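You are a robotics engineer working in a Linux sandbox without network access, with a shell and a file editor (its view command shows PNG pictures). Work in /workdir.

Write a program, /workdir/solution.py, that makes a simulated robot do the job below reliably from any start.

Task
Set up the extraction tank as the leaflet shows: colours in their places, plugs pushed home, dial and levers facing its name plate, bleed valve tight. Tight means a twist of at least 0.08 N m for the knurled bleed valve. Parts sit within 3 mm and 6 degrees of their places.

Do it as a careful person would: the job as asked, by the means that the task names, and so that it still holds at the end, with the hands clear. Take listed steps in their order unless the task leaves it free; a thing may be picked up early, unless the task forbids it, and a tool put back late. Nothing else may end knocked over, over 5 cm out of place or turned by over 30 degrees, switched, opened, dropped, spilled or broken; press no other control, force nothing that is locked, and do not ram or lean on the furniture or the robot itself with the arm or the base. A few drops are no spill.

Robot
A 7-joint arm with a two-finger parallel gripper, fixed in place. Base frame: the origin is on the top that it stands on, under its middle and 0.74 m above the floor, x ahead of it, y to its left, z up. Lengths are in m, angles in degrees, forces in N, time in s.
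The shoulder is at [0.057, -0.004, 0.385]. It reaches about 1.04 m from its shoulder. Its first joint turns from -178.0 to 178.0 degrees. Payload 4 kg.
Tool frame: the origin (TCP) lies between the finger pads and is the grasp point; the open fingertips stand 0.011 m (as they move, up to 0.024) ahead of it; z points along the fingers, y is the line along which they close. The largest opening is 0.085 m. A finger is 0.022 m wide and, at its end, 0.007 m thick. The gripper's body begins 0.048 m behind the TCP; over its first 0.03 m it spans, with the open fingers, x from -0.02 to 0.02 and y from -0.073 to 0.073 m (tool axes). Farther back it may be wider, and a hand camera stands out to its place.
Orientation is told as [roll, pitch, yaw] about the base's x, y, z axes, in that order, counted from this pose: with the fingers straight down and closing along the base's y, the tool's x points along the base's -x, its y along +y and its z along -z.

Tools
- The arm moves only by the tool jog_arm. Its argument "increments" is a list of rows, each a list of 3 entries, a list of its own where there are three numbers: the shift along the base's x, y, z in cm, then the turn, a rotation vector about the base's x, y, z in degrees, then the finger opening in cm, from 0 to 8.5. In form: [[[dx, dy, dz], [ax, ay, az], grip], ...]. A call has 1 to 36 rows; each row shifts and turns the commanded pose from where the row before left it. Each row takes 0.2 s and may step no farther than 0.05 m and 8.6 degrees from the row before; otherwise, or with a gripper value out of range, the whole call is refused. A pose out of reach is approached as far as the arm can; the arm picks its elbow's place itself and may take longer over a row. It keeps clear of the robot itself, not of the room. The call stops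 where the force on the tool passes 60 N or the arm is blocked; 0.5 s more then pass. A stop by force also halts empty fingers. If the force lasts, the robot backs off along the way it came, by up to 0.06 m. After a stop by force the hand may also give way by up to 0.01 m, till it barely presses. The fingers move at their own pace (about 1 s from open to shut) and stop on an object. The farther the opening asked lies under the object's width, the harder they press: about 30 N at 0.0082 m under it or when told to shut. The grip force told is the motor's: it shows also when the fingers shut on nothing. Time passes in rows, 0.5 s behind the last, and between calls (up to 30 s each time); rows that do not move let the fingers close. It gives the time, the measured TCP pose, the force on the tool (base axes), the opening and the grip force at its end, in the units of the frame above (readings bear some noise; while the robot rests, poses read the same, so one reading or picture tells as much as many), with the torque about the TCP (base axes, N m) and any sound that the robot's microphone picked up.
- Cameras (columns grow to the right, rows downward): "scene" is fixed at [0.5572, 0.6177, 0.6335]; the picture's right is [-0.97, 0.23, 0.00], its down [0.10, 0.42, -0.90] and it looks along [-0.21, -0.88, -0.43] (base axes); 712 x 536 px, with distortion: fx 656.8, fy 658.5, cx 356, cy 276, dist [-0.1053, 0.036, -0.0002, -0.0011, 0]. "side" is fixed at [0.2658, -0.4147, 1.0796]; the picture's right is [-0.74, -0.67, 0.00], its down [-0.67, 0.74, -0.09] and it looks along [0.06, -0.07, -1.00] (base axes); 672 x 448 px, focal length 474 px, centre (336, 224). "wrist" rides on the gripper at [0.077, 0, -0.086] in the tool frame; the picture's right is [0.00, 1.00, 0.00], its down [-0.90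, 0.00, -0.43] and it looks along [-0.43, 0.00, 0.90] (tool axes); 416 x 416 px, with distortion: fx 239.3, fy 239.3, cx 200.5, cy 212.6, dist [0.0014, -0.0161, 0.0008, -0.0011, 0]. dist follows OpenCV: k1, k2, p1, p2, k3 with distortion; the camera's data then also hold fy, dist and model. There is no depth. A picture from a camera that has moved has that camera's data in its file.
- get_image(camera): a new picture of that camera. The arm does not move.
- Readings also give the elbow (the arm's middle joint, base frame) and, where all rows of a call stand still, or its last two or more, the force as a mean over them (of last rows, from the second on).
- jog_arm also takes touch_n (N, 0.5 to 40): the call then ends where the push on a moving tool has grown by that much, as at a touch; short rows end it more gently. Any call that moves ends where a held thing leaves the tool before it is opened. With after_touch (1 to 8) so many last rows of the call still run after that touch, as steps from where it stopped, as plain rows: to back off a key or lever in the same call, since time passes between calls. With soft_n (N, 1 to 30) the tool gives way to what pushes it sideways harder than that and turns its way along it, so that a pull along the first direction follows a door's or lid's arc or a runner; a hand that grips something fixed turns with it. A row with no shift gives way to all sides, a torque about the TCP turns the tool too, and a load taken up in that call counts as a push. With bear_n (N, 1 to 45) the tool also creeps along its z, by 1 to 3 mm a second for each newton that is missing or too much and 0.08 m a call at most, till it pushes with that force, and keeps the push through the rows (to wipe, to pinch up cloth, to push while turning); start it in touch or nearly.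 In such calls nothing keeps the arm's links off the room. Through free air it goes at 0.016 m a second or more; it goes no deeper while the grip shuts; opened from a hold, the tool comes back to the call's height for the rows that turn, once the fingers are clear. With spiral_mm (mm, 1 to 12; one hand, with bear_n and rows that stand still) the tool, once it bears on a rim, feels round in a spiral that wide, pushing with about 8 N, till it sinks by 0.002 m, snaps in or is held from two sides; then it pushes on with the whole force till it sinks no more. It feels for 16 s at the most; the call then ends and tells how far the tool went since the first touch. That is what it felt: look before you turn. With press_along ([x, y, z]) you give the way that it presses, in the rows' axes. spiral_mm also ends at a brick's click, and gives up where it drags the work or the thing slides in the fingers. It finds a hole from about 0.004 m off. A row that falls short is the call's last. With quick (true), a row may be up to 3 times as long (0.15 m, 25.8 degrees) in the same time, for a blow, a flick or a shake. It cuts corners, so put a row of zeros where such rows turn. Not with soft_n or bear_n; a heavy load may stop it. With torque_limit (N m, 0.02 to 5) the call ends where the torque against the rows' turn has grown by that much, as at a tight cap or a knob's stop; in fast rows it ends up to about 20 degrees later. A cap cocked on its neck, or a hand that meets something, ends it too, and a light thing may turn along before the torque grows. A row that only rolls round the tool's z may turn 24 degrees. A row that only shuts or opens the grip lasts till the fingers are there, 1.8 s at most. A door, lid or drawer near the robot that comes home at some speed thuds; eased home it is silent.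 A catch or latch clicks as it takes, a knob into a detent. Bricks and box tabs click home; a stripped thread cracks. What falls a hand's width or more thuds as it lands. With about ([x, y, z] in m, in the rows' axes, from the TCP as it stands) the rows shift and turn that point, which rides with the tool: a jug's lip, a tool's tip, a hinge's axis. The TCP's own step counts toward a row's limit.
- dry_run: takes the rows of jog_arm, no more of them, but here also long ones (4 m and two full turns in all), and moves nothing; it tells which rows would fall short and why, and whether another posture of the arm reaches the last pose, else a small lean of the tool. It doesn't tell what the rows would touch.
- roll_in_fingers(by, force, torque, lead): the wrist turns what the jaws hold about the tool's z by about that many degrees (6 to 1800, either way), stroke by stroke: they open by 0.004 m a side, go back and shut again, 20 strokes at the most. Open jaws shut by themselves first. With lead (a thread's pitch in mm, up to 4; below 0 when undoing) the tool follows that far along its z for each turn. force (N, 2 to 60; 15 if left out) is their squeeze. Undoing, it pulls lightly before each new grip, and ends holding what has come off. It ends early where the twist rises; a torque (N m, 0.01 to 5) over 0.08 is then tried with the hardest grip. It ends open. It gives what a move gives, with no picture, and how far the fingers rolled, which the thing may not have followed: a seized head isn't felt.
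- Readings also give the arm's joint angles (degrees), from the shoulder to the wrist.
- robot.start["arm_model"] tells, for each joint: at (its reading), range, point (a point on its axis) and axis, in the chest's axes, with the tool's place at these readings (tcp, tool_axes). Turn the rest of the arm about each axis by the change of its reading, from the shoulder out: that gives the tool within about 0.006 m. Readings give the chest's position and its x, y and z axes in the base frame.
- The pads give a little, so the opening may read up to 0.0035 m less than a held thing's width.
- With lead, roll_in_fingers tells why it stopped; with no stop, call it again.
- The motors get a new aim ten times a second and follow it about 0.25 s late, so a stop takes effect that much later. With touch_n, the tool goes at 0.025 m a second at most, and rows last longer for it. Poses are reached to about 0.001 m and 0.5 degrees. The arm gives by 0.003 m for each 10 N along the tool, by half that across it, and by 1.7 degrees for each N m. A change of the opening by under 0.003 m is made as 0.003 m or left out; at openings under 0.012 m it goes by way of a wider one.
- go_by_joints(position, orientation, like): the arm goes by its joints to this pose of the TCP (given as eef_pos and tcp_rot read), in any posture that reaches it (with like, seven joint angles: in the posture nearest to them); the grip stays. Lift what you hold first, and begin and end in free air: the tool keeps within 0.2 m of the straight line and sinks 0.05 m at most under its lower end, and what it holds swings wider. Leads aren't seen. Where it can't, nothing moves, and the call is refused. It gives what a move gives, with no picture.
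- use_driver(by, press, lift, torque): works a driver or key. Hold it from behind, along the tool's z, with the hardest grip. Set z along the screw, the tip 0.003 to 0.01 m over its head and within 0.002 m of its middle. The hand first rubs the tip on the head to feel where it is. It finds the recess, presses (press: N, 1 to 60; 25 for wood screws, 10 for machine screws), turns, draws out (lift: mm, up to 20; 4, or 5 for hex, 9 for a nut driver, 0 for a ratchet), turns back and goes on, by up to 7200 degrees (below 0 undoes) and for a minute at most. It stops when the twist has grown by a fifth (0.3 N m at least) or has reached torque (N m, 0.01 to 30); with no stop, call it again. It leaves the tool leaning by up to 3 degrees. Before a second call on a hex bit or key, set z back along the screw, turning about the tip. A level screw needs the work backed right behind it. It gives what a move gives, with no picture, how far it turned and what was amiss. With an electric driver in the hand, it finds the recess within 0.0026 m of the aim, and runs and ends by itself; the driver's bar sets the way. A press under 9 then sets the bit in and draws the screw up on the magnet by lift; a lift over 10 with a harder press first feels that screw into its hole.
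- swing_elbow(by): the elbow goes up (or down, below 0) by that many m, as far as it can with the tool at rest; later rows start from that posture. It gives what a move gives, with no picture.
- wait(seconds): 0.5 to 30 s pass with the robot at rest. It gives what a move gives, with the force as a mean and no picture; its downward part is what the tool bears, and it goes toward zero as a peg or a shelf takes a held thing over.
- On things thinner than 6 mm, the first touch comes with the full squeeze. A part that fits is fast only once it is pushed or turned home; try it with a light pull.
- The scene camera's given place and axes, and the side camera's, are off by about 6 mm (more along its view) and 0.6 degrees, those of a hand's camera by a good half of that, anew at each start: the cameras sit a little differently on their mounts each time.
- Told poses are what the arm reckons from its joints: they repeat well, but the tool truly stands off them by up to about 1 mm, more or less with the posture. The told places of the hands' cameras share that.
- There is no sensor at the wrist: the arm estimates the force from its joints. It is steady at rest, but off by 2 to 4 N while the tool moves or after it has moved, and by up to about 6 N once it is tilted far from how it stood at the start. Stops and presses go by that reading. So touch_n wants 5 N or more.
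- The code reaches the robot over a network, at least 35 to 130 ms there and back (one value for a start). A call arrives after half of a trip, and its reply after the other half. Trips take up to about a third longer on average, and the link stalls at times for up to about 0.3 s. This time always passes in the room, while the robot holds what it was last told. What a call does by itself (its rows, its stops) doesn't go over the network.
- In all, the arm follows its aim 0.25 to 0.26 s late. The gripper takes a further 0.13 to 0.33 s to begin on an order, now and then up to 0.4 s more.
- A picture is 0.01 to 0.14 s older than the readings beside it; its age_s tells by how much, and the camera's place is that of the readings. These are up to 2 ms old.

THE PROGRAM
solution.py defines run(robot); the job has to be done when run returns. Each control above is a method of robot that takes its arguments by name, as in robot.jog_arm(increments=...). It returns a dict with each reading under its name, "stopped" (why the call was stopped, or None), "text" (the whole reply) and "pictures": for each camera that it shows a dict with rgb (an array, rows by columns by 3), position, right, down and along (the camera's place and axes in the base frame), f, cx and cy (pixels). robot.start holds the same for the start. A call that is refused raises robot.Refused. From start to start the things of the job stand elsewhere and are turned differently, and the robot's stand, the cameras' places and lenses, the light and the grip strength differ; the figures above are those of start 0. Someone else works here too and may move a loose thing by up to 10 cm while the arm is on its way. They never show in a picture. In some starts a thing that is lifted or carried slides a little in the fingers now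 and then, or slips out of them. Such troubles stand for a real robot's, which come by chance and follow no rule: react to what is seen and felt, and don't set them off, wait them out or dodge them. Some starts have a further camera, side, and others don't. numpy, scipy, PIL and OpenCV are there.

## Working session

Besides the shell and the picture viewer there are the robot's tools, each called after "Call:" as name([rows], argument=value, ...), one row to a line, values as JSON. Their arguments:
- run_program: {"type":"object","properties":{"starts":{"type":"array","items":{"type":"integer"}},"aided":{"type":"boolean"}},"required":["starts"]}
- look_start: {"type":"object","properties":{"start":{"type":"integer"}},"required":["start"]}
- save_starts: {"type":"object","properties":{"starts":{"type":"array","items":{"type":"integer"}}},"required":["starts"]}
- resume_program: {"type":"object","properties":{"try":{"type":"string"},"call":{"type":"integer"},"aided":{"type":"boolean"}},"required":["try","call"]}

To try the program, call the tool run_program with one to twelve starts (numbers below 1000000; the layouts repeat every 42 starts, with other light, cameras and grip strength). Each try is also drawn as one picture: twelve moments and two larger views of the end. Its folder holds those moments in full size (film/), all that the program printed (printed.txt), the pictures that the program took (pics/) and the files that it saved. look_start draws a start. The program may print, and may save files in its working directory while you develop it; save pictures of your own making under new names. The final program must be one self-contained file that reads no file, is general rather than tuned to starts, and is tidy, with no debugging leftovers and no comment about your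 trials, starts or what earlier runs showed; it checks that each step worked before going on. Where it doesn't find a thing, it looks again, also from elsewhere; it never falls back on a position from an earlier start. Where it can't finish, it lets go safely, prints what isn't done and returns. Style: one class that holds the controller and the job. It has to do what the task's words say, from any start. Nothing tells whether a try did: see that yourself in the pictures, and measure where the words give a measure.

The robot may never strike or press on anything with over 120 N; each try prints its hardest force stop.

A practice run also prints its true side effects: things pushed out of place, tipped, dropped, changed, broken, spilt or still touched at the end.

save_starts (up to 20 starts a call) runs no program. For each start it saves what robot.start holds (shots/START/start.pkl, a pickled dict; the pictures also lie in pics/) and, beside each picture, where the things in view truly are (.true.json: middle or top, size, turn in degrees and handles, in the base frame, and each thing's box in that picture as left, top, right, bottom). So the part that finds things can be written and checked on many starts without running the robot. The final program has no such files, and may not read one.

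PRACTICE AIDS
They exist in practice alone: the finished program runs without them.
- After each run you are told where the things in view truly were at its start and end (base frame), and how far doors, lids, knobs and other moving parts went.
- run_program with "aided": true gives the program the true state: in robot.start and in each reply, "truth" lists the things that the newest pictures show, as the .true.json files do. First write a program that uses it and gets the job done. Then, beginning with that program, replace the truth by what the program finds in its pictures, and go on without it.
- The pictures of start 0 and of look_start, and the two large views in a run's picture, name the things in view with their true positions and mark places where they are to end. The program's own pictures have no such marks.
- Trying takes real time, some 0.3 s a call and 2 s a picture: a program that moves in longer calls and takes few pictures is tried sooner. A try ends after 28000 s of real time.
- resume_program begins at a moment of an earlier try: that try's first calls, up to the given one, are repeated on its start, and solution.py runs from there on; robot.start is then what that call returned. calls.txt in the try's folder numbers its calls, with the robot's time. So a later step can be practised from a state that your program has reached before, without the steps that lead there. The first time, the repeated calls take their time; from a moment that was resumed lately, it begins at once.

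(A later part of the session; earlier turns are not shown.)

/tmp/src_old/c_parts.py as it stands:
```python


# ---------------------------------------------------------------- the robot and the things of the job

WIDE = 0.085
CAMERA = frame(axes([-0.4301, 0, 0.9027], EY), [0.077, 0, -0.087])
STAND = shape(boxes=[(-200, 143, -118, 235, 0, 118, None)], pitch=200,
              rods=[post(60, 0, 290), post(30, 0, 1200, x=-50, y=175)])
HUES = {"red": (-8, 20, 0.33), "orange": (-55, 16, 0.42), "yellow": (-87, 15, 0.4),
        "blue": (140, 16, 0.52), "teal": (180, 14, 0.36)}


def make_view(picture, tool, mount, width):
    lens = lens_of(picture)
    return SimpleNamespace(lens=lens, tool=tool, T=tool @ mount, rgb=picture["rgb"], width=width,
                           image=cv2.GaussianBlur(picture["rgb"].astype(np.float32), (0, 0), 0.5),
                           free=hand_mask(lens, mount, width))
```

```bash
cd /workdir; cat src/b_search.py src/c_kin.py
```

```text
# ---------------------------------------------------------------- finding things by their colours

def ramp(value, soft):
    return np.clip(0.5 + value / (2 * soft), 0, 1)


def tints(image):
    logs = np.log(image.astype(np.float32) + 4)
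    return logs[..., [0, 2]] - logs[..., 1:2]


def colour_cast(views):
    """The camera's tint, taken from the green table top."""
    found = np.concatenate([tints(v.image)[(v.free > 0) & (np.abs(v.image.max(2) - 138) < 108)] for v in views])
    green = -found.sum(1)
    low, high = np.percentile(green, [60, 90])
    return np.median(found[(green > low) & (green < high)], 0) + np.float32([0.2, 0.12])


def colour_maps(view, cast):
    """For each colour's name, how much each pixel looks like it (0 to 1)."""
    u, v = np.moveaxis(tints(view.image) - cast, -1, 0)
    hue, depth = np.degrees(np.arctan2(v, u)), np.hypot(u, v)
    maps = {name: ramp(half - np.abs(wrap(hue - at)), 4) * ramp(depth - least, 0.3 * least)
            for name, (at, half, least) in HUES.items()}
    maps["table"] = ramp(-u - v - 0.17, 0.05) * ramp(0.5 - depth, 0.05) * ramp(-v + 0.01, 0.03)
    maps["grey"] = ramp(0.17 - np.abs(u + v), 0.05) * ramp(0.36 - depth, 0.06)
    maps["tinted"] = ramp(depth - 0.17, 0.05)
    bright = view.image.mean(2)
    around = cv2.medianBlur(np.where(view.free > 0, bright, np.median(bright)).astype(np.uint8), 71)
    light = np.log((bright + 8) / (around + 8.0))
    maps["white"] = maps["grey"] * ramp(light + 0.12, 0.3) * ramp(0.3 - (v - u), 0.15)
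    maps["black"] = ramp(-light - 0.3, 0.25) * ramp(0.4 - depth, 0.1) * ramp(0.3 - np.abs(u + v), 0.1)
    return {name: m.astype(np.float32) for name, m in maps.items()}


def table_heading(picture):
    """The direction from the robot in which the fixed camera sees most of the green top."""
    steps = np.arange(-0.85, 0.85, 0.01)
    places = field(steps, steps, 0)
    rgb = sample(picture["rgb"], project(SimpleNamespace(lens=lens_of(picture), T=told_camera(picture)), places))
    seen = (np.abs(np.linalg.norm(places, axis=1) - 0.6) < 0.25) & rgb.any(1)
    green = -tints(rgb[seen]).sum(1)
    return heading(places[seen][green > 0.65 * np.percentile(green, 92)].mean(0))


def table_top(views):
    """The green top: its outline (rows of inward normal and offset) and how much of it is bare round each place."""
    steps = np.arange(-1.2, 1.2, 0.005)
    places = np.stack(np.meshgrid(steps, steps, [0.0]), -1)[:, :, 0]
    green = sum(sample(v.maps["table"] * v.free, project(v, places)) for v in views)
    green = green > 0.6 * sum(sample(v.free, project(v, places)) for v in views) + 0.05
    green = cv2.morphologyEx(green.astype(np.uint8), cv2.MORPH_OPEN, np.ones((5, 5), np.uint8))
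    _, labels, stats, _ = cv2.connectedComponentsWithStats(cv2.dilate(green, np.ones((9, 9), np.uint8)))
    green = (green > 0) & (labels == 1 + stats[1:, cv2.CC_STAT_AREA].argmax())
    return SimpleNamespace(edges=-ConvexHull(places[green][:, :2]).equations,
                           bare=0.005 * cv2.distanceTransform(green.astype(np.uint8), cv2.DIST_L2, 5))


def bare_round(top, points):
    return sample(top.bare, (points[..., :2] + 1.2) / 0.005)


def inset(top, points):
    """How far points lie inside the table's outline."""
    return np.min(points[..., :2] @ top.edges[:, :2].T + top.edges[:, 2], -1)


def pinhole(view, local):
    return local[..., :2] / np.maximum(local[..., 2:], 0.02) * np.float32(view.lens.f) + np.float32(view.lens.centre)


def likeness(body, poses, views):
    """How well the body's colours agree with the views at each of many poses (0 to 1)."""
    paint, scores, areas = body.paint, [], []
    for name in np.unique(paint.colours):
        points, normals = (a[paint.colours == name].astype(np.float32) for a in (paint.points, paint.normals))
        areas.append(np.linalg.norm(normals, axis=1).sum())
        agreed, seen = 0, 0.1 * areas[-1]
        for view in views:
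            T = (inverse(view.T) @ poses).astype(np.float32)
            local = carry(T, points)
            pixels = pinhole(view, local)
            facing = np.einsum("nij,nij->ni", normals @ np.swapaxes(T[:, :3, :3], 1, 2), local)
            weight = np.maximum(-facing / np.maximum(local[..., 2], 0.02), 0) * sample(view.free, pixels)
            agreed += np.sum(weight * sample(view.maps[name], pixels), 1)
            seen += weight.sum(1)
        scores.append(agreed / seen)
    return np.exp(np.average(np.log(np.array(scores) + 0.15), 0, np.array(areas) ** 0.25)) - 0.15


def spread_out(places, scores, apart, most):
    """Indices of the best places that keep apart from each other."""
    chosen, open_ = [], np.ones(len(scores), bool)
    while open_.any() and len(chosen) < most:
        chosen.append(np.where(open_, scores, -np.inf).argmax())
        open_ &= np.linalg.norm(places - places[chosen[-1]], axis=1) > apart
    return np.array(chosen, int)


def sightings(body, views, others, centre, radius, top):
    """Points round a centre at which the views agree on the body's telling colour."""
    name, _, spacing = body.mark
    steps = np.arange(-radius, radius, 0.6 * spacing * MM)
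    places = np.stack(np.meshgrid(centre[0] + steps, centre[1] + steps, centre[2] + np.array(body.heights) * MM), -1).reshape(-1, 3)
    places = places[(np.linalg.norm(places[:, :2] - centre[:2], axis=1) < radius) & (inset(top, places) > -0.7 * body.size)]
    places = places.astype(np.float32)
    votes, seen = 0, 0.4
    for view in views:
        blur = 0.4 * spacing * MM * view.lens.f[0] / np.linalg.norm(view.T[:3, 3] - centre)
        pixels = pinhole(view, carry(inverse(view.T).astype(np.float32), places))
        votes += sample(cv2.GaussianBlur(view.maps[name] * view.free, (0, 0), blur), pixels)
        seen += sample(view.free, pixels)
    votes = votes / seen
    places, votes = places[votes > 0.04].astype(float), votes[votes > 0.04]
    for other in others:
        votes *= distance_to(other.body, carry(inverse(other.T), places)) > 0
    strong = votes > 0.25 * votes.max(initial=0)
    return places[strong][spread_out(places[strong], votes[strong], spacing * MM, 14000 // len(body.rests))]


def landmarks(body, poses):
    """Points by which two poses of a body are told apart, as one row for each pose."""
    offsets = np.array([-EZ, EZ] if body.round else [-EZ, EZ, EY]) * body.size * 0.7
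    return carry(poses, body.middle + offsets).reshape(len(poses), -1)


def climb(body, poses, views, shift, twist, chance, steps=8):
    """Improves the likeness of each pose by ever smaller random changes."""
    for scale in np.geomspace(1, 0.15, steps):
        jitter = chance.normal(size=(len(poses), 20, 6)) * scale * np.r_[shift, twist]
        jitter[:, 0] = 0
        R = from_rotvec(jitter[..., 3:].reshape(-1, 3)).reshape(len(poses), -1, 3, 3) @ poses[:, None, :3, :3]
        pivot = spot(poses, np.array(body.mark[1]) * MM)[:, None] + jitter[..., :3] * MM
        trials = frame(R, pivot - R @ (np.array(body.mark[1]) * MM))
        scores = likeness(body, trials.reshape(-1, 4, 4), views).reshape(len(poses), -1)
        poses = trials[np.arange(len(poses)), scores.argmax(1)]
    return poses, scores.max(1)


def merit(thing, views, others):
    """How well edges and colours agree with a thing, less what it floats or sinks into others."""
    score = support(thing, views, others) + 0.6 * likeness(thing.body, thing.T[None], views)[0]
    if thing.in_hand is not None or not thing.body.small:
        return score
    points = carry(thing.T, thing.body.points[::3])
    rest = min([points[:, 2].min()] + [distance_to(o.body, carry(inverse(o.T), points), True).min() for o in others])
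    return score - 0.04 * np.clip(abs(rest) / MM - 2, 0, 8)


def hop(thing, views, others, slack, chance, tries):
    """Fits a thing again from poses near the best so far, so as not to rest on a wrong edge."""
    best, most = thing.T, merit(thing, views, others)
    for _ in range(tries):
        step = chance.normal(size=6) * slack * np.r_[[0.5 * MM] * 3, [0.3 * np.pi / 180] * 3]
        thing.T = nudged(shifted(best, spot(best, thing.body.middle) - best[:3, 3]), step) @ frame(p=-thing.body.middle)
        fit(thing, views, others, slack, (4, 3, 2, 2))
        score = merit(thing, views, others)
        if score > most:
            best, most = thing.T, score
    thing.T = best
    return most


def holes_for(thing, radius):
    """Poses in a thing's frame at which a foot of a radius would stand in one of its holes."""
    return [frame(p=[x, y, floor]) for x, y, floor, _, r in thing.body.holes if -0.2 * MM < r - radius < 1.5 * MM]


def overlaps(thing, other):
    """Whether two small parts claim the same room."""
    core = np.concatenate([stations(a, b, 3 * MM) for a, b, _ in thing.body.rods])
    return np.mean(distance_to(other.body, carry(inverse(other.T) @ thing.T, core)) < -2 * MM) > 0.25


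def without(view, things):
    """The view with the small parts among the things blanked out."""
    free = view.free.copy()
    for thing in things:
        if thing.body.small:
            pixels = np.clip(project(view, carry(thing.T, thing.body.points)), -999, 999)
            cv2.fillConvexPoly(free, cv2.convexHull(pixels.round().astype(np.int32)), 0)
    return SimpleNamespace(**{**vars(view), "free": cv2.erode(free, np.ones((3, 3), np.uint8))})


def candidates(body, views, others, centre, radius, top, chance):
    """Things that might be the body somewhere round a centre, each with its merit, the best first."""
    rest = [without(view, others) for view in views]
    places = sightings(body, rest, others, centre, radius, top)
    mark, slack, apart = np.array(body.mark[1]) * MM, np.array(body.slack), 2.2 * body.mark[2] * MM
    poses = frame(body.rests, places[:, None] - body.rests @ mark).reshape(-1, 4, 4)
    poses = poses[carry(poses, body.points[::10])[..., 2].min(1) > -8 * MM]
    sites = []
    if len(poses):
        scores, marks = likeness(body, poses, rest), spot(poses, mark)
        for k in spread_out(marks, scores, apart, 10):
            near = np.flatnonzero(np.linalg.norm(marks - marks[k], axis=1) <= apart)
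            near = near[spread_out(landmarks(body, poses[near]), scores[near], 0.6 * body.size, 5)]
            sites.append(climb(body, poses[near], rest, 0.6 * slack[:3], 0.7 * slack[3:], chance))
    for hole in [o.T @ h for o in others if body.small and stands(o) for h in holes_for(o, body.foot)]:
        poses = hole @ frame(turn(EZ, np.arange(0, 360, 360 if body.round else 15)))
        scores = likeness(body, poses, rest)
        if np.linalg.norm(hole[:2, 3] - centre[:2]) < radius and scores.max() > 0.1:
            sites.append((poses[scores > 0.85 * scores.max()], scores[scores > 0.85 * scores.max()]))
    found, best = [], max([scores.max() for _, scores in sites], default=0)
    for poses, scores in sites:
        for T in poses[spread_out(landmarks(body, poses), scores, 0.4 * body.size, 4 if scores.max() > 0.6 * best else 1)]:
            found.append(make_thing(body, T))
            fit(found[-1], views, others, slack, (5, 3, 2, 2))
            found[-1].merit = merit(found[-1], views, others)
    found.sort(key=lambda thing: -thing.merit)
    for thing in found[:3]:
        thing.merit = hop(thing, views, others, slack, chance, 6)
    small = [other for other in others if other.body.small and body.small]
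    return sorted([t for t in found if not any(overlaps(t, other) for other in small)], key=lambda t: -t.merit)


def plate_side(tank, views):
    """How much more the tank's -y wall than its +y wall shows a dark blue plate."""
    contrast = 0
    for view in views:
        for side in (-1, 1):
            if abs(spot(inverse(tank.T), view.T[:3, 3])[1] - side * 0.05) < 0.08:
                continue
            shades = []
            for xs in (np.arange(-40, 41, 4), np.r_[-70:-50:3, 52:72:3]):
                pixels = project(view, carry(tank.T, field(xs, side * 50.5, [14, 16, 18]) * MM))
                rgb = sample(view.image, pixels)[sample(view.free, pixels) > 0] + 4
                shades += [np.median(np.log(rgb[:, 2] / rgb[:, 0]) - 0.5 * np.log(rgb[:, 0]))] if len(rgb) > 9 else []
            if len(shades) == 2:
                contrast -= side * (shades[0] - shades[1])
    return contrast

# ---------------------------------------------------------------- the arm

def measure_arm(start):
    """Shoulder position, link lengths and joint ranges from the robot's own model."""
    model = start["arm_model"]
    points, directions = np.array(model["point"]), np.array(model["axis"])
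    along = lambda a, b, k: abs((np.asarray(a) - b) @ directions[k])
    shoulder = np.array([points[0, 0], points[0, 1], points[1, 2]])
    return SimpleNamespace(
        shoulder=np.array(start["chest position"]) + shoulder @ np.array(start["chest axes"]),
        upper=along(points[3], points[1], 2), fore=along(points[5], points[3], 4),
        hand=along(model["tcp"], points[5], 6), range=np.array(model["range"]))


def forward(arm, q):
    """Elbow, wrist and tool pose for joint angles (n, 7)."""
    R = turn(EZ, q[:, 0]) @ turn(EY, q[:, 1])
    elbow = arm.shoulder + arm.upper * R[:, :, 2]
    R = R @ turn(-EZ, q[:, 2]) @ turn(EY, q[:, 3])
    wrist = elbow + arm.fore * R[:, :, 2]
    R = R @ turn(-EZ, q[:, 4]) @ turn(EY, q[:, 5]) @ turn(-EZ, q[:, 6] + 180)
    return elbow, wrist, frame(R, wrist + arm.hand * R[:, :, 2])


def stretch(arm, T):
    """Distance from shoulder to wrist at tool poses."""
    return np.linalg.norm(T[..., :3, 3] - arm.hand * T[..., :3, 2] - arm.shoulder, axis=-1)


def in_reach(arm, T):
    d = stretch(arm, T)
    return (d > 0.26) & (d < arm.upper + arm.fore - 0.008)


def pulled_in(arm, T):
    """The pose, drawn toward the shoulder if it is out of reach."""
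    out = T[:3, 3] - arm.hand * T[:3, 2] - arm.shoulder
    return shifted(T, -unit(out) * max(np.linalg.norm(out) - (arm.upper + arm.fore - 0.012), 0))


def straight_legs(arm, start, end):
    """Stops between two postures, so close that the tool keeps near the straight line between them."""
    path = forward(arm, np.linspace(start, end, 9))[2][:, :3, 3]
    bulge = np.linalg.norm(path - np.linspace(path[0], path[-1], 9), axis=1).max()
    if bulge < 0.15 and path[:, 2].min() > min(path[0, 2], path[-1, 2]) - 0.035:
        return [end]
    middle = (start + end) / 2
    return straight_legs(arm, start, middle) + straight_legs(arm, middle, end)


def postures(arm, T, swings):
    """Joint angles (2 * len(swings), 7) that reach a pose with the elbow swung so far from the top."""
    wrist = T[:3, 3] - arm.hand * T[:3, 2]
    d = np.clip(np.linalg.norm(wrist - arm.shoulder), 0.15, arm.upper + arm.fore - 1e-4)
    u = unit(wrist - arm.shoulder)
    side = unit(np.cross(EZ, u))
    a = np.radians(np.asarray(swings, float))[:, None]
    up = np.cos(a) * np.cross(u, side) + np.sin(a) * side
    foot = (arm.upper ** 2 - arm.fore ** 2 + d ** 2) / (2 * d)
    elbow = arm.shoulder + u * foot + up * np.sqrt(max(arm.upper ** 2 - foot ** 2, 0))
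    hinge, upper, fore = np.cross(up, u), unit(elbow - arm.shoulder), unit(wrist - elbow)

    def ball(R, sign):
        """The three angles of a z-y-z joint."""
        first = np.degrees(np.arctan2(sign * R[:, 1, 2], sign * R[:, 0, 2]))
        both = np.degrees(np.arctan2(R[:, 1, 0] - R[:, 0, 1], R[:, 0, 0] + R[:, 1, 1]))
        return first, sign * np.degrees(np.arccos(np.clip(R[:, 2, 2], -1, 1))), wrap(both - first)

    q1, q2, q3 = ball(axes(upper, np.cross(hinge, upper)), np.where(upper[:, :2] @ u[:2] < 0, -1, 1))
    W = np.swapaxes(axes(fore, np.cross(hinge, fore)), 1, 2) @ T[:3, :3] @ turn(EZ, 180)
    found = []
    for sign in (1, -1):
        q5, q6, q7 = ball(W, sign)
        found.append(np.stack([q1, q2, -q3, between(upper, fore), -q5, q6, -q7], 1))
    return np.concatenate(found)


@lru_cache(None)
def hand_balls(width):
    """Points on the hand's surface and balls along its neck: rows of x, y, z, radius."""
    balls = [[0, 0, z, 0.04] for z in np.arange(-0.12, -0.24, -0.02)]
    for k, block in enumerate(hand_blocks(width)):
        pitch = 0.006 if k < 4 else 0.012
        quads = block.reshape(2, 4, 3)[:, [0, 1, 3, 2]].reshape(2, 2, 2, 3)
        sizes = [np.linalg.norm(np.diff(quads, axis=a), axis=-1).max() for a in range(3)]
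        weights = [np.linspace([1, 0], [0, 1], int(np.ceil(s / pitch)) + 1) for s in sizes]
        grid = np.einsum("ai,bj,ck,ijkd->abcd", *weights, quads)
        skin = np.ones(grid.shape[:3], bool)
        skin[1:-1, 1:-1, 1:-1] = False
        balls += [[*p, 0] for p in grid[skin]]
    return np.array(balls)


def body_balls(body):
    """Balls and points that stand for a carried body: rows of x, y, z, radius."""
    points = body.points[::max(1, len(body.points) // 150)]
    return np.c_[points, np.zeros(len(points))]


def arm_balls(arm, q):
    """Balls (n, m, 4) along the links for joint angles (n, 7)."""
    elbow, wrist, tool = forward(arm, q)
    links = [(arm.shoulder + 0 * elbow, elbow, 0.058), (elbow, wrist, 0.055),
             (wrist, spot(tool, [0, 0, -0.24]), 0.052)]
    return np.stack([np.c_[a + s * (b - a), np.full(len(q), r)]
                     for a, b, r in links for s in np.linspace(0.1, 1, 7)], 1)


def clearance(balls, things, table=True):
    """Least distance between each group of balls (n, m, 4) and the things or the table, up to 3 cm."""
    flat = balls.reshape(-1, 4)
    bottoms = flat[:, 2] - flat[:, 3]
    least = np.minimum(bottoms, 0.03) if table else np.full(len(flat), 0.03)
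    for thing in things:
        corners = carry(thing.T, thing.body.corners)
        low, high = corners.min(0) - 0.03, corners.max(0) + 0.03
        near = np.flatnonzero(bottoms < high[2])
        for k in (0, 1):
            near = near[np.abs(flat[near, k] - (low[k] + high[k]) / 2) < (high[k] - low[k]) / 2 + flat[near, 3]]
        if len(near):
            d = distance_to(thing.body, carry(inverse(thing.T), flat[near, :3])) - flat[near, 3]
            least[near] = np.minimum(least[near], d)
    return least.reshape(balls.shape[:-1]).min(-1)


def placed(balls, T):
    """Balls (m, 4) carried by frames (n, 4, 4)."""
    return np.concatenate([carry(T, balls[:, :3]), np.broadcast_to(balls[:, 3:], (len(T), len(balls), 1))], -1)
```

```bash
cd /workdir; cat src/c_parts.py
```

```text
# ---------------------------------------------------------------- the robot's and the job's shapes (mm)

def attitudes(*groups):
    """Rotations in which a body may rest, from groups of (yaw step, tip angle, rolls)."""
    return np.concatenate([
        (turn(EZ, np.arange(0, 360, step))[:, None] @ turn(EX, tip) @ turn(EZ, np.array(rolls))).reshape(-1, 3, 3)
        for step, tip, rolls in groups])


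def halo(x, y, colour="table"):
    """Patches of the ground's colour round a body."""
    return [(p, EZ * x * y / 15, colour) for a, b in rim_lines(x, y, 0) for p in stations(a, b, 25)]


def hold(width, contacts, closing=None, cost=0, flat=False, skew=0):
    """A way to grip: the points midway between the pads, and the closing line (None: any across z).

    A flat hold is for a part that lies on the table; a skewed one turns the part as the fingers shut.
    """
    span = width / np.cos(np.radians(skew)) + 26 * abs(np.tan(np.radians(skew)))
    return SimpleNamespace(width=width * MM, span=span * MM, contacts=np.array(contacts, float) * MM,
                           closing=closing, cost=cost, flat=flat, skew=skew)


def bar(width, length, z0, z1):
    """Holds across a bar along x: square to it, or skewed for where the arm can't get square to it."""
    heights = np.arange(z0, z1, 1.5)
    return [hold(width, field(np.arange(-length, length + 1, 4), 0, heights), EY)] + [
        hold(width, field(0, 0, heights), turn(EZ, skew) @ EY, 10 + abs(skew) / 3, skew=skew)
        for skew in (-40, -30, -20, -10, 10, 20, 30, 40)]


def shank(width, z0, z1):
    return hold(width, stations((0, 0, z0), (0, 0, z1), 1))


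def lengthwise(length, radius):
    return hold(length, field(*[np.linspace(-0.7, 0.7, 5) * radius] * 2, length / 2), EZ, 10)


def small(**details):
    return shape(**{"slack": np.array([5, 5, 5, 15, 15, 15]), "round": True, "small": True, **details})


def large(**details):
    return shape(**{"slack": np.array([20, 20, 0.01, 0.01, 0.01, 10]), "round": False, "small": False,
                    "rests": attitudes((20, 0, [0])), "pitch": 4, **details})


def tube(colour):
    return small(
        rods=[post(9, 0, 50, "grey"), post(9.02, 30, 48.2, colour)], holes=[(0, 0, 2, 50, 8)],
        mark=(colour, [0, 0, 39], 7), heights=np.arange(9, 50, 7), foot=9 * MM, berths=[9], berth_depth=18,
        rests=attitudes((360, 0, [0]), (20, 90, [0]), (45, 60, [0]), (45, 105, [0])),
        holds=[shank(18, 3, 50), lengthwise(50, 9)])


def cartridge(colour):
    return small(
        rods=[post(2.85, 0, 9, "white"), post(9.25, 12, 69.8, "white"), post(9.3, 42.8, 64.8, colour),
              post(11.1, 69.8, 71)], holes=[(0, 0, 35, 71, 8)],
        mark=(colour, [0, 0, 54], 7), heights=np.arange(10, 75, 7), foot=3 * MM, berths=[9.3], berth_depth=18,
        rests=attitudes((360, 0, [0]), (60, 15, [0]), (20, 88, [0]), (30, 70, [0]), (30, 106, [0])),
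        holds=[shank(18.6, 13, 68), lengthwise(71, 3)])


def leaflet():
    up = turn(EX, 63.3) @ EY

    def on(x, s):
        return np.array([x, -96, 0]) + s * up

    face = 1000 * np.cross(EX, up)
    return large(
        lines=[(on(*a[:2]), on(*b[:2])) for edges in ((-210, 210, 0, 297), (77, 195, 14, 85))
               for a, b in box_lines((*edges, 0, 0))[:4]],
        glass=[(-212, 212, on(0, s)[1] - 2, 100, 0, on(0, s + 24.75)[2]) for s in np.arange(12) * 24.75],
        patches=[(on(x, s), face, "grey") for x in (-195, -70, 65, 203) for s in (7, 40, 90, 180)]
        + [(on(x, s), face, "teal") for x in (85, 110, 136, 160, 187) for s in (22, 72)]
        + [((x, -111, 0), 1000 * EZ, "table") for x in np.linspace(-200, 200, 15)],
        mark=("teal", on(136, 50), 20), heights=[45])


ROW = (-46, 0, 46)
COLOURS = ("red", "yellow", "blue")
STOPCOCK = small(
    rods=[post(2.8, 0, 9, "white"), post(7.45, 9, 35, "white"), ((0, -6, 20.3), (0, -11.4, 20.3), 3.3, None)],
    boxes=[(-1.6, 1.6, -19, -11.4, 12, 29.8, "orange")], holes=[(0, 0, 26, 35, 3)], round=False,
    mark=("orange", [0, -15, 21], 5), heights=np.arange(3, 40, 5), foot=3 * MM, berths=[3, 4.5], berth_depth=11,
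    rests=attitudes((30, 0, [0]), (24, 90, [-75, 75, -130, 130])),
    holds=[shank(14.9, 9, 35), hold(26.4, stations((0, -5.8, 12), (0, -5.8, 30), 1), EY, 10), lengthwise(35, 4)]
    + [hold(26, stations((s * 2.4, -6.6, 12), (s * 2.4, -6.6, 30), 0.5), turn(EZ, -s * 18) @ EY, -4, flat=True) for s in (-1, 1)])
GAUGE = small(
    rods=[post(3.7, 0, 10.3, "yellow"), post(6.7, 10.3, 18.3, "yellow"), post(3.8, 18.3, 26),
          ((0, -9.8, 46), (0, 9.8, 46), 20.7, "black"), ((0, -10, 46), (0, -9.8, 46), 19.5, "white")],
    mark=("black", [0, 0, 46], 12), heights=[11, 20, 30, 45, 55], foot=4.5 * MM, berths=[4.5], berth_depth=11, round=False,
    rests=attitudes((30, 0, [0]), (30, 88, [0, 180]), (45, 40, [0, 180]), (30, 100, [-90, 90])),
    holds=[hold(19.8, field(np.arange(-12, 13, 4), 0, np.arange(32, 64, 2)), EY),
           hold(41.4, stations((0, -9, 46), (0, 9, 46), 1), EX, 6)])
VALVE = small(
    rods=[post(4.5, 0, 16), post(12.6, 16, 29, "yellow")],
    mark=("yellow", [0, 0, 23], 8), heights=[6, 13, 22, 32], foot=4.8 * MM, berths=[4.5], berth_depth=11,
    rests=attitudes((360, 0, [0]), (360, 180, [0]), (30, 70, [0]), (30, 90, [0])), holds=[shank(25.4, 16, 29)])
TANK = large(
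    boxes=[(-88, 88, -50, 50, 0, 9.5, "grey")], lines=rim_lines(88, 50, 72) + rim_lines(80, 42, 72),
    glass=[(-88, 88, y, y + 8, 9, 72) for y in (-50, 42)] + [(x, x + 8, -50, 50, 9, 72) for x in (-88, 80)],
    patches=halo(98, 60), mark=("grey", [0, 0, 9], 20), heights=[9])
RACK = large(
    boxes=[(-79, 79, -41, 41, 0, 3.5, "white"), (-66, 66, -16, 16, 3.5, 30, "white")],
    holes=[(x, 0, 3, 30, 9.8) for x in ROW], mark=("white", [0, 0, 15], 14), heights=[21],
    patches=halo(89, 51, "tinted") + [((x, 0, 30.1), 100 * EZ, "black") for x in ROW],
    slack=np.array([20, 20, 4, 2, 2, 10]),
    holds=bar(32, 40, 5, 30))
LID = large(
    boxes=[(-88, 88, -50, 50, 8, 16, "teal"), (-62, 62, -13, 13, 16, 30, "teal")], glass=[(-79, 79, -41, 41, 0, 8)],
    rods=[post(9.7, 16, 30, "yellow", x, 33) for x in (-66, 66)], mark=("teal", [0, 0, 20], 20), heights=[26],
    holes=[(x, 0, 21, 30, 3.4) for x in ROW] + [(-66, 33, 19, 30, 5.3), (66, 33, 19, 30, 5.6)],
    slack=np.array([20, 20, 4, 2, 2, 10]),
    holds=bar(26, 32, 17, 30))
BOARD = large(
    boxes=[(-85, 85, -120, 120, 0, 6, "grey"), (-72, 72, -105, 50, 6, 20, "grey"), (-72, 72, 64, 106, 6, 24, "grey")],
    holes=[(x, y, 11, 20, 3.5) for x in (-50, 0, 50) for y in (28, -25)]
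    + [(x, 85, 6, 24, 10) for x in (-50, 0, 50)] + [(x, -85, 9, 20, 5) for x in (-40, 40)],
    patches=halo(95, 130), mark=("grey", [0, 0, 15], 25), heights=[15])
STAND = large(boxes=[(-200, 143, -118, 235, 0, 118, "grey")], pitch=200,
              rods=[post(60, 0, 290), post(30, 0, 1200, x=-50, y=175)])
FINGERS = large(
    lines=[(np.multiply(a, [1, s, 1]), np.multiply(b, [1, s, 1])) for s in (-1, 1) for a, b in (
        ((-10, 42.47, 6), (-10, 42.47, -22)), ((-7, 42.82, 10), (7, 42.82, 10)), ((10.5, 44, 7.68), (10.5, 49, 7.68)),
        ((11, 44.49, 6), (11, 44.49, -23)), ((11, 49.54, 7), (11, 49.54, -23)), ((11, 45, -26.5), (11, 49, -26.5)))],
    patches=[((0, 0, 0), EZ, "grey")], pitch=1)
WALL = large(boxes=[(-1500, 1500, 220, 1000, 0, 2000, "grey")], pitch=1000)
UNSEEN = large(boxes=[(-1500, 1500, -1500, 1500, 0, 270, "grey")], pitch=1000)
LARGE_THINGS = {"leaflet": leaflet(), "board": BOARD, "tank": TANK, "lid": LID, "rack": RACK}
SMALL_THINGS = {**{f"{c} cartridge": cartridge(c) for c in COLOURS}, "gauge": GAUGE, "valve": VALVE,
                **{f"{c} tube": tube(c) for c in COLOURS}, **{f"stopcock {k}": STOPCOCK for k in (1, 2, 3)}}
BODIES = {**LARGE_THINGS, **SMALL_THINGS}
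```

```bash
cd /workdir; cat src/c_plan.py src/d_motion.py
```

```text
# ---------------------------------------------------------------- choosing grips

WIDE = 0.085
GAP = 4 * MM          # between a pad and a part while the fingers go round it


@lru_cache(None)
def finger_planes(width):
    """The faces (blocks, 6, 4) of the finger on the tool's +y side."""
    planes = [np.unique(ConvexHull(block).equations.round(7), axis=0) for block in hand_blocks(width)[1:10:2]]
    return np.array([np.resize(p, (6, 4)) for p in planes], np.float32)


def hand_room(poses, width, things):
    """How near the hand comes to the things at each of many poses; it may come nearer to the table."""
    width = round(width, 3)
    balls = placed(hand_balls(width), poses).astype(np.float32)
    room = np.minimum(clearance(balls, things, False), clearance(balls, []) + GAP)
    edges = [carry(t.T, t.body.points[::2 if t.body.small else 1]) for t in things
             if np.linalg.norm(poses[:, :3, 3] - middle_of(t), axis=1).min() < t.body.size + 0.06]
    if edges:
        local = carry(inverse(poses).astype(np.float32), np.concatenate(edges).astype(np.float32))
        local[..., 1] = np.abs(local[..., 1])
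        near = np.all(np.abs(local - [0, width / 2 + 0.015, -0.02]) < [0.022, 0.028, 0.052], -1)
        planes = finger_planes(width)
        depth = np.einsum("nk,bfk->nbf", local[near], planes[..., :3]) + planes[..., 3]
        np.minimum.at(room, np.nonzero(near)[0], depth.max(2).min(1))
    return room


def above_table(poses, width):
    """The tool poses, raised as far as it takes to keep the fingertips off the table."""
    lowest = carry(poses, hand_blocks(width)[:4].reshape(-1, 3))[..., 2].min(-1)
    return shifted(poses, np.maximum(-lowest, 0)[..., None] * EZ)


def grips(thing, hold):
    """Tool poses in a thing's frame that take it by a hold as it lies, and how poor each grip is."""
    down = -thing.T[2, :3]
    if hold.closing is not None:
        lines = np.array([hold.closing, -hold.closing])
    else:
        lines = turn(EZ, np.arange(0, 360, 15)) @ (EX if stands(thing) else unit(np.cross(EZ, down)))
    lines = lines[np.abs(lines @ down) < (0.55 if stands(thing) else 0.25 if hold.flat else 0.35)]
    if hold.flat:
        lines = unit(lines - np.outer(lines @ down, down))[:2 * (abs(down[2]) < 0.15)]
    if not len(lines):
        return np.zeros((0, 4, 4)), np.zeros(0)
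    plumb = -EZ if stands(thing) else down
    ahead = plumb - (lines @ plumb)[:, None] * lines
    tilts = np.arange(-60, 61, 15 if thing.body.small else 5)
    R = (axes(ahead, np.cross(lines, ahead))[:, None] @ turn(EY, tilts)).reshape(-1, 1, 1, 3, 3)
    tip, centre = finger_reach(hold.width), hold.contacts.mean(0)
    anchors = hold.contacts[spread_out(hold.contacts, -np.linalg.norm(hold.contacts - centre, axis=1),
                                       (3.5 if thing.body.small else 7.5) * MM, 24)]
    depths = np.array([-1, 2, 4, 7, 11, 16] if thing.body.small else [1, 3, 5, 7]) * MM
    poses = frame(R, anchors[:, None] - R[..., 2] * (tip - depths)[:, None]).reshape(-1, 4, 4)
    poses = inverse(thing.T) @ above_table(thing.T @ poses, hold.width)
    keys = np.c_[poses[:, :3, 3] / (2 * MM), poses[:, :3, 1:3].reshape(-1, 6) * 50]
    poses = poses[np.unique(keys.round(), axis=0, return_index=True)[1]]
    local = carry(inverse(poses).astype(np.float32), hold.contacts.astype(np.float32))
    inside = np.minimum(np.minimum(0.011 - np.abs(local[..., 0]), tip - local[..., 2]), local[..., 2] - tip + 0.03)
    share = (inside > 0.5 * MM) / np.maximum((inside > 0.5 * MM).sum(1, keepdims=True), 1)
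    pinch = share @ hold.contacts
    length = np.sqrt(12 * np.maximum(share @ np.sum(hold.contacts ** 2, 1) - np.sum(pinch ** 2, 1), 0))
    local = carry(inverse(poses).astype(np.float32), thing.body.points[::8].astype(np.float32))
    buried = np.max((tip - local[..., 2]) * (np.abs(local[..., 0]) < 0.014), 1)
    costs = (hold.cost + 1.2 * np.maximum(17 - length / MM, 0) + 2 * np.maximum(5.5 - inside.max(1) / MM, 0)
             + (0.06 if thing.body.small else 0.25) * np.linalg.norm(pinch - thing.body.middle, axis=1) / MM
             + 0.4 * np.maximum(buried / MM - 24, 0)
             + 0.3 * np.abs(between(poses[:, :3, 1], down) - 90) * (not stands(thing)))
    return poses[length > 3.5 * MM], costs[length > 3.5 * MM]


def tightness(room):
    """The cost of little room for the hand; without room it is past all others."""
    return np.where(room > 0.4 * MM, 4 * np.maximum(GAP - 0.2 * MM - room, 0) / MM + np.maximum(8 - room / MM, 0) / 4, 999)


def awkwardness(arm, poses, weight):
    """The cost of leaning the tool; out of reach it is past all others."""
    tilt = between(poses[..., :3, 2], -EZ)
    return np.where(in_reach(arm, poses) & (tilt < 77), weight * tilt + 0.3 * np.maximum(tilt - 48, 0), 999)


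def make_site(base, frames, depth=0.0, costs=0.0, push=0, screwed=False):
    """Where a thing may go: poses in the frame of a base (or the robot's), each so deep in a hole."""
    frames = np.reshape(frames, (-1, 4, 4))
    return SimpleNamespace(base=base, frames=frames, depth=depth, costs=np.zeros(len(frames)) + costs,
                           push=push, screwed=screwed)


def goals_of(site):
    return site.frames if site.base is None else site.base.T @ site.frames


def all_round(frames, step=15):
    return (np.reshape(frames, (-1, 1, 4, 4)) @ frame(turn(EZ, np.arange(0, 360, step)))).reshape(-1, 4, 4)


def room_to_take(thing, picks, width, others):
    """The least room that the hand has as it comes down round a thing to each of many poses."""
    room = hand_room(picks, width + 2 * GAP, [thing, *others])
    for rise, opening, things in ((0, width + MM, [thing]), (0.015, width + 2 * GAP, others), (0.035, width + 2 * GAP, others)):
        ok = room > 0
        if ok.any():
            found = hand_room(shifted(picks[ok], rise * EZ), opening, things)
            room[ok] = np.minimum(room[ok], found if rise else np.sign(found))
    return room


def promising(totals, worst, test):
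    """Pairs of a grip and a goal with their costs, sampled so as to avoid grips and goals that test badly."""
    totals, doubts, found = totals.copy(), np.random.default_rng(0).uniform(0, 3, totals.shape), []
    for _ in range(5):
        first = np.argsort(totals + doubts, axis=None)[:50]
        i, j = np.unravel_index(first[totals.flat[first] < worst], totals.shape)
        if len(i):
            costs = test(i, j)
            found += zip(totals[i, j] + costs, i, j)
            totals[i, j] = 999
            for row in np.unique(i):
                doubts[row] += min(costs[i == row].min(), 10) / 2
            for column in np.unique(j):
                doubts[:, column] += min(costs[j == column].min(), 10) / 4
    return sorted(found)


def best_move(arm, thing, site, others, worst, strain):
    """The best way to take a thing to a site with room for the hand, or None if all cost more than the worst.

    A thing that is held keeps its grip. strain gives the cost of the arm's posture at a tool pose.
    """
    goals, best, held = goals_of(site), None, thing.in_hand is not None
    for hold in [thing.hold] if held else thing.body.holds:
        if hold.skew and site.base is not None:
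            continue
        poses, costs = (inverse(thing.in_hand)[None], np.zeros(1)) if held else grips(thing, hold)
        costs = costs + awkwardness(arm, thing.T @ poses, 0.05)
        if site.screwed:
            costs[between(poses[:, :3, 2], -EZ) + np.linalg.norm(poses[:, :2, 3], axis=1) / MM > 1 + 4 * held] = 999
        keep = np.argsort(costs)[:min(np.sum(costs < worst), 300000 // len(goals))]
        poses, picks = poses[keep], thing.T @ poses[keep]
        settled = frame(turn(EZ, -hold.skew * (not held))) @ poses
        places = goals @ settled[:, None]
        turned = 3 - np.einsum("nmij,nij->nm", places[..., :3, :3], picks[:, :3, :3])
        pairs = costs[keep, None] + site.costs + awkwardness(arm, places, 0.15) + 0.7 * turned
        order, strains = np.argsort(pairs.min(1, initial=999))[:2400], {}
        for chunk in np.split(order, np.arange(40, len(order), 40)):
            chunk = chunk[pairs[chunk].min(1, initial=999) < worst - 3]
            if not len(chunk):
                break
            totals = pairs[chunk]
            if not held:
                totals += tightness(room_to_take(thing, picks[chunk], hold.span, others))[:, None]
            for cost, i, j in promising(totals, worst - 1, lambda i, j: tightness(
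                    hand_room(places[chunk[i], j], hold.width + GAP, others))):
                i = chunk[i]
                if cost < worst - 1 and i not in strains:
                    strains[i] = 0 if held else strain(picks[i])
                if cost + strains.get(i, 999) < worst - 1:
                    cost += strains[i] + strain(places[i, j])
                    if cost < worst:
                        best = SimpleNamespace(hold=hold, grip=poses[i], settled=settled[i], site=site, goal=j, cost=cost)
                        worst = cost
    return best


# ---------------------------------------------------------------- the job

class Stuck(Exception):
    """The job can't go on."""


class Slipped(Exception):
    """The held part has left the fingers."""


class TankJob:
    """The arm's controller and the job that it does."""

    def __init__(self, robot):
        self.robot = robot
        self.arm = measure_arm(robot.start)
        self.chance = np.random.default_rng(0)
        self.mount, self.camera_offsets, self.cast = CAMERA, [], np.zeros(2, np.float32)
        self.top = None
        self.things = {"stand": make_thing(STAND, frame(), "stand")}
        self.assembly = []
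        self.held = None
        self.dead_ends = []
        self.opening = WIDE
        self.aim = None
        self.note(robot.start)

    # ------------------------------------------------------------ moving

    def note(self, reply):
        self.reply, self.joints, self.width = reply, np.array(reply["joint angles"]), reply["width"]
        self.tool = frame(Rotation.from_euler("xyz", reply["tcp_rot"], degrees=True).as_matrix() @ DOWN,
                          reply["eef_pos"])
        if self.aim is None or reply["stopped"] or np.any(np.greater(gap(self.aim, self.tool), (2 * MM, 1.2))):
            self.aim = self.tool
        if self.held:
            self.held.T = self.tool @ self.held.in_hand
            if "left the tool" in (reply["stopped"] or "") or self.width < self.opening + 2 * MM:
                raise Slipped
        return reply

    def line(self, T, step=0.02, **options):
        """Moves the tool straight to a pose."""
        shift, twist = T[:3, 3] - self.aim[:3, 3], rotvec(T[:3, :3] @ self.aim[:3, :3].T)
        n = int(np.clip(np.ceil(max(np.linalg.norm(shift) / step, np.linalg.norm(twist) / 7)), 1, 36))
        self.aim = T
        row = [list(shift / n * 100), list(twist / n), self.opening * 100]
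        return self.note(self.robot.jog_arm(increments=[row] * n, **options))

    def set_opening(self, opening):
        opening = float(np.clip(opening, 0, WIDE))
        if opening != self.opening:
            self.opening = opening
            self.line(self.aim)

    def press(self, force, rows=4, **options):
        """Pushes the tool straight down with a force."""
        still = [[0, 0, 0], [0, 0, 0], self.opening * 100]
        self.aim = None
        return self.note(self.robot.jog_arm(increments=[still] * rows, bear_n=force, press_along=[0, 0, -1], **options))

    def besides(self, thing):
        return [other for other in self.things.values() if other is not thing]

    def obstacles(self):
        return self.besides(self.held)

    def load_balls(self):
        """Balls in the tool's frame that cover the hand and what it holds."""
        balls = hand_balls(round(self.width, 3))
        if self.held:
            balls = np.r_[balls, placed(body_balls(self.held.body), self.held.in_hand[None])[0]]
        return balls

    def arm_room(self, joints):
        return clearance(arm_balls(self.arm, joints), self.obstacles())

    def good_postures(self, T):
        """Joint angles that reach a pose with room for the links, and the cost of each."""
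        swings = np.array([0, -12, 12, -25, 25, -40, 40, -55, 55])
        found = postures(self.arm, T, swings)
        spare = np.minimum(found - self.arm.range[:, 0], self.arm.range[:, 1] - found)
        spare[:, 3] += 6
        cost = (0.6 * np.tile(np.abs(swings), 2) + 0.1 * np.abs(found[:, 4]) + 2 * np.maximum(22 - spare.min(1), 0)
                + 2 * np.maximum(18 - np.abs(found[:, 5]), 0) + 60 * (found[:, 5] < 0))
        good = (spare.min(1) > 7) & in_reach(self.arm, T)
        if good.any():
            good[good] = self.arm_room(found[good]) > 0.024
        return found[good], cost[good]

    def strain(self, T):
        """The cost of the arm's posture as it comes down to a pose."""
        if any(np.all(np.less(gap(T, other), (0.015, 20))) for other in self.dead_ends):
            return 999
        return 0.12 * max(self.good_postures(shifted(T, rise * EZ))[1].min(initial=9999) for rise in (0, 0.05))

    def leg_is_clear(self, start, end):
        path = np.linspace(start, end, int(np.abs(end - start).max() / 3) + 4)
        room = self.arm_room(path)
        if room.min() < min(0.02, room[0] - MM):
            return False
        room = clearance(placed(self.load_balls(), forward(self.arm, path)[2]), self.obstacles())
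        return room.min() > min(0.015, room[0] - 2 * MM, room[-1] - 2 * MM)

    def raised(self, joints, lift):
        T = shifted(forward(self.arm, joints[None])[2][0], lift * EZ)
        found = postures(self.arm, pulled_in(self.arm, T), np.arange(-60, 61, 5))
        return found[np.abs(found - joints).sum(1).argmin()]

    def route(self, end):
        """Joint angles to pass on the way to the given ones, or None."""
        start, middle = self.joints, (self.joints + end) / 2
        ways = [[]]
        for lift in (0.04, 0.08, 0.14, 0.22, 0.32):
            a, b, m = (self.raised(q, lift) for q in (start, end, middle))
            ways += [[m], [a], [b], [a, b], [a, m, b]]
        for way in ways:
            stops = [start, *way, end]
            inside = all(np.all((q > self.arm.range[:, 0] + 2) & (q < self.arm.range[:, 1] - 2)) for q in way)
            if inside and all(self.leg_is_clear(a, b) for a, b in zip(stops, stops[1:])):
                return [q for a, b in zip(stops, stops[1:]) for q in straight_legs(self.arm, a, b)]
        return None

    def travel(self, T):
        """Takes the tool to a pose in free air; tells whether it got there."""
        ends, costs = self.good_postures(T)
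        for end in ends[np.argsort(costs + 0.15 * np.abs(ends - self.joints).max(1))[:4]]:
            stops = self.route(end)
            if stops is None:
                continue
            poses = [*forward(self.arm, np.array(stops))[2][:-1], T]
            try:
                for pose, joints in zip(poses, stops):
                    self.aim = pose
                    angles = Rotation.from_matrix(pose[:3, :3] @ DOWN).as_euler("xyz", degrees=True)
                    self.note(self.robot.go_by_joints(
                        position=list(pose[:3, 3]), orientation=list(angles), like=list(joints)))
                    if self.reply["stopped"]:
                        return False
            except self.robot.Refused:
                self.aim = self.tool
                continue
            return True
        return False
```

```bash
cd /workdir; cat src/e_see.py
```

```text
    # ------------------------------------------------------------ looking

    def shoot(self):
        """Takes a picture with the hand camera."""
        picture = self.robot.get_image(camera="wrist")["pictures"]["wrist"]
        told = told_camera(picture)
        self.camera_offsets.append(told[:3, 3] - spot(self.tool, CAMERA[:3, 3]))
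        self.tool = shifted(told, -np.median(self.camera_offsets, 0)) @ inverse(CAMERA)
        if self.held:
            self.held.T = self.tool @ self.held.in_hand
        view = make_view(picture, self.tool, self.mount, self.width)
        view.maps = colour_maps(view, self.cast)
        return view

    def look_at(self, point, distance, tilts=(0, 15, 30), unlike=(), side=None, yaw=None, thing=None):
        """Pictures a point or thing, if possible from a side, at a yaw or unlike other views: a list of one or none."""
        tilt, bearing, spin = field(tilts, np.arange(0, 360, 30), np.arange(0, 360, 30)).T
        keep = (tilt > 0) | (bearing == 0)
        R = turn(EZ, bearing[keep]) @ turn(EY, 180 - tilt[keep]) @ turn(EZ, spin[keep])
        sight = R[:, :, 2]
        tools = frame(R @ turn(EX, -8), point - distance * sight) @ inverse(self.mount)
        cost = 0.25 * np.linalg.norm(rotvec(tools[:, :3, :3] @ self.tool[:3, :3].T), axis=1)
        cost += 100 * np.linalg.norm(tools[:, :3, 3] - self.tool[:3, 3], axis=1)
        cost += 1.5 * np.maximum(between(tools[:, :3, 2], -EZ) - 35, 0)
        for view in unlike:
            cost += 3 * np.maximum(38 - between(sight, point - view.T[:3, 3]), 0)
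        if side is not None:
            cost += between(-sight, side)
        if yaw is not None:
            cost += np.abs(wrap(lean_and_yaw(tools[:, :3, :3])[1] - yaw))
        if thing is not None and thing.body.small:
            eyes, which = np.unique((point - distance * sight).round(4), axis=0, return_inverse=True)
            cost += 120 * np.array([hidden_share(thing, self.besides(thing), eye) for eye in eyes])[which.ravel()]
        tries = 0
        for k in np.argsort(cost + 1000 * ~in_reach(self.arm, tools))[:200]:
            if clearance(placed(self.load_balls(), tools[k:k + 1]), self.obstacles())[0] > 0.02 \
                    and self.good_postures(tools[k])[1].min(initial=999) < 60:
                if self.travel(tools[k]):
                    return [self.shoot()]
                tries += 1
                if tries == 4:
                    break
        return []

    def search(self, name, views, centre, radius, least=0.72):
        """Searches the views for a thing round a centre, and tells whether it is plain to see."""
        others = self.besides(self.things.get(name))
        found = candidates(BODIES[name], views, others, centre, radius, self.top, self.chance) if views else []
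        if not found or found[0].merit < least:
            return False
        thing = self.things.setdefault(name, make_thing(BODIES[name], found[0].T, name))
        old, thing.T, thing.merit = thing.T, found[0].T, found[0].merit
        self.follow(thing, old)
        return True

    def is_fitted(self, thing):
        return any(member is thing for member in self.assembly)

    def follow(self, thing, old):
        """Moves the rest of the assembly along with a member that has a new pose."""
        if self.is_fitted(thing):
            change = thing.T @ inverse(old)
            for member in self.assembly:
                member.T = member.T if member is thing else change @ member.T

    def survey(self):
        """Finds all the things of the job, and how the camera sits on the hand."""
        ahead = table_heading(self.robot.start["pictures"]["scene"])
        self.line(shifted(self.aim, max(0.34 - self.aim[2, 3], 0) * EZ), 0.04)
        self.things["unseen"] = make_thing(UNSEEN, frame())
        outlooks = [turn(EZ, ahead + aside) @ EX * reach for reach, aside in
                    ((0.58, 0), (0.78, -8), (0.42, 22), (0.62, -28), (0.75, 18), (0.4, -20), (0.6, 40))]
        views = []

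        def find_from_above(names):
            while True:
                if len(views) >= 3:
                    self.cast = colour_cast(views)
                    for view in views:
                        view.T, view.maps = view.tool @ self.mount, colour_maps(view, self.cast)
                    self.top = table_top(views)
                    unseen = self.things.pop("unseen", None)
                    names = [n for n in names if not self.search(
                        n, views, turn(EZ, ahead) @ EX * 0.55, 0.6, 0.8 if outlooks else 0.6)]
                    if unseen and "leaflet" in names:
                        self.things["unseen"] = unseen
                    if not names:
                        return
                if not outlooks:
                    raise Stuck(f"can't find the {names[0]}")
                point = outlooks.pop(0)
                views.extend(self.look_at(point, 0.49, (0, 15, 25), side=EZ - unit(point) * (np.linalg.norm(point) - 0.5)))

        find_from_above(["leaflet", "board"])
        along = heading(self.things["board"].T[:3, 0])
        along += 90 * round(wrap(heading(self.things["leaflet"].T[:3, 0]) - along) / 90)
        self.things["wall"] = make_thing(WALL, frame(turn(EZ, along)), "wall")
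        near = self.calibrate_on_board(views)
        find_from_above(["tank", "lid", "rack"])
        self.find_small_things(near)
        self.find_name_plate()

    def calibrate_on_board(self, far_views):
        """Pictures the board from all round with the hand turned; the views are the result."""
        board, views = self.things["board"], []
        centre, ahead = middle_of(board), heading(board.T[:3, 3])
        for yaw, bearing, distance in ((20, 0, 0.33), (80, 90, 0.25), (140, 135, 0.3), (-160, 180, 0.25),
                                       (-100, 270, 0.3), (-40, 315, 0.25)):
            out = turn(EZ, ahead + bearing) @ EX
            views += self.look_at(centre + 0.04 * out, distance, (10, 20, 30), side=EZ + 0.4 * out, yaw=ahead + yaw)
        own_view = SimpleNamespace(**vars(views[0]))
        own_view.image, own_view.free = np.median([v.image for v in views + far_views], 0), np.ones_like(own_view.free)
        fingers, steps = make_thing(FINGERS, own_view.tool), np.arange(-10, 10, 0.6) * MM
        seen = slide_onto_edges(fingers, own_view, field(steps, steps, 1.5 * steps[::2]) @ own_view.T[:3, :3].T)
        first, trials = inverse(seen.T) @ own_view.T, []
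        for flip in (0, 180):
            for _ in range(3):
                trial = make_thing(BOARD, board.T @ frame(turn(EZ, flip), self.chance.normal(size=3) * [3 * MM, 3 * MM, 0]))
                mount = calibrate(views + far_views, trial, first, own_view, fingers)
                trials.append((support(trial, views, []), trial.T, mount))
        _, board.T, self.mount = max(trials, key=lambda trial: trial[0])
        for view in views:
            view.T = view.tool @ self.mount
        return views

    def find_small_things(self, views):
        """Searches the board and the table round it, with more views as long as something is missing."""
        centre = self.things["board"].T[:3, 3]
        for bearings in ((), (0, 120, 240), (60, 180, 300)):
            for bearing in bearings:
                views = views + self.look_at(centre + turn(EZ, bearing) @ EX * 0.15, 0.27)
            for name in SMALL_THINGS:
                if name not in self.things:
                    self.search(name, views, centre, 0.3)
            if all(name in self.things for name in SMALL_THINGS):
                return

    def find_name_plate(self):
        """Turns the tank's frame so that its name plate is on the -y side."""
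        tank, contrast = self.locate("tank"), 0
        for side in (1, -1, 1, -1):
            views = self.look_at(middle_of(tank), 0.25, (30, 40), side=EZ + side * tank.T[:3, 1])
            if views and self.confirm(tank, views):
                contrast += plate_side(tank, views)
            if abs(contrast) > 0.4:
                tank.T = tank.T @ frame(turn(EZ, 180 * (contrast < 0)))
                self.assembly.append(tank)
                return
        raise Stuck("can't see the name plate")

    def confirm(self, thing, views):
        """Fits a thing to close views, and tells whether they show it about where it was."""
        others, old = self.besides(thing), thing.T
        slack = thing.body.slack * (0.6 if thing.body.small else 0.4)
        if self.is_fitted(thing):
            slack[2:5] = 0.001
        fit(thing, views, others, slack)
        thing.merit = hop(thing, views, others, slack, self.chance, 5)
        self.follow(thing, old)
        if thing.body.small and thing.merit < 1.0:
            self.search(thing.name, views, middle_of(thing) * [1, 1, 0] + EZ * max(old[2, 3] - 0.02, 0), 0.04, thing.merit)
        if thing.merit < 0.6:
            moved, thing.T = thing.T, old
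            self.follow(thing, moved)
        return thing.merit >= 0.6

    def hunt(self, name):
        """Searches for a thing that isn't where it was: round that place, then all over the table."""
        thing = self.things.get(name)
        last = middle_of(thing or self.things["board"]) * [1, 1, 0]
        level = thing.T[2, 3] if self.is_fitted(thing) else 0
        steps = np.arange(-0.9, 0.91, 0.2)
        places = field(steps, steps, 0)
        places = places[(inset(self.top, places) > 0) & (np.abs(np.linalg.norm(places, axis=1) - 0.55) < 0.35)
                        & (carry(inverse(self.things["leaflet"].T), places)[:, 1] < -0.1)]
        for centre in [last, *places[np.argsort(np.linalg.norm(places - last, axis=1))]]:
            views = self.look_at(centre, 0.33 + level)
            views += self.look_at(centre, 0.33 + level, unlike=views, yaw=lean_and_yaw(self.tool[:3, :3])[1] + 60)
            if self.search(name, views, centre + level * EZ, 0.22):
                return
        raise Stuck(f"can't find the {name}")

    def locate(self, name):
        """Finds a thing's pose from two close views, and that of its loose neighbours."""
        for _ in range(3):
            thing = self.things.get(name)
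            if thing:
                distance = 0.17 if thing.body.small else 0.23
                views = self.look_at(middle_of(thing), distance, (15, 25), thing=thing)
                views += self.look_at(middle_of(thing), distance, (15, 25, 35), unlike=views, thing=thing)
                self.close_views = views
                if views and self.confirm(thing, views):
                    for other in self.loose():
                        if other is not thing and np.linalg.norm(middle_of(other) - middle_of(thing)) < 0.08:
                            self.confirm(other, views)
                    return thing
            self.hunt(name)
        raise Stuck(f"can't make out the {name}")

    def loose(self):
        return [t for t in self.things.values() if t.body.small and not self.is_fitted(t) and t is not self.held]

    def check_load(self):
        """Pictures the held thing and finds how it lies in the fingers; the view is the result."""
        view, thing = self.shoot(), self.held
        others, basis, expected = self.besides(thing), axes(thing.T[:3, 2], self.tool[:3, 1]), thing.in_hand
        fit(thing, [view], others, [0.1, 0.2, 0.2, 0.2, 0.1, 0.2], (2, 2), basis)
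        best, most = thing.T, support(thing, [view], others) + 0.08
        for size in (0, 1, 1, 1, 2, 2, 2, 3, 3, 4, 4, 5):
            slide = self.chance.normal(size=3) * size
            thing.T = self.tool @ frame(turn(EY, 2 * slide[1]), slide * [MM, 0, MM]) @ expected
            fit(thing, [view], others, [0.4, 2, 2, 4, 1, 4 if thing.body.small else 1], (4, 3, 2, 2, 1.5), basis)
            score = support(thing, [view], others) - 0.005 * size
            if score > most:
                best, most = thing.T, score
        thing.T, thing.in_hand, thing.merit = best, inverse(self.tool) @ best, most
        return view

    def touch_up(self, thing, view):
        """Corrects a standing thing's place by the little that one close view can be trusted with."""
        old = thing.T
        fit(thing, [view], self.besides(thing), [0.5, 0.5, 0.001, 0.001, 0.001, 0.2], (3, 2, 2))
        self.follow(thing, old)
```

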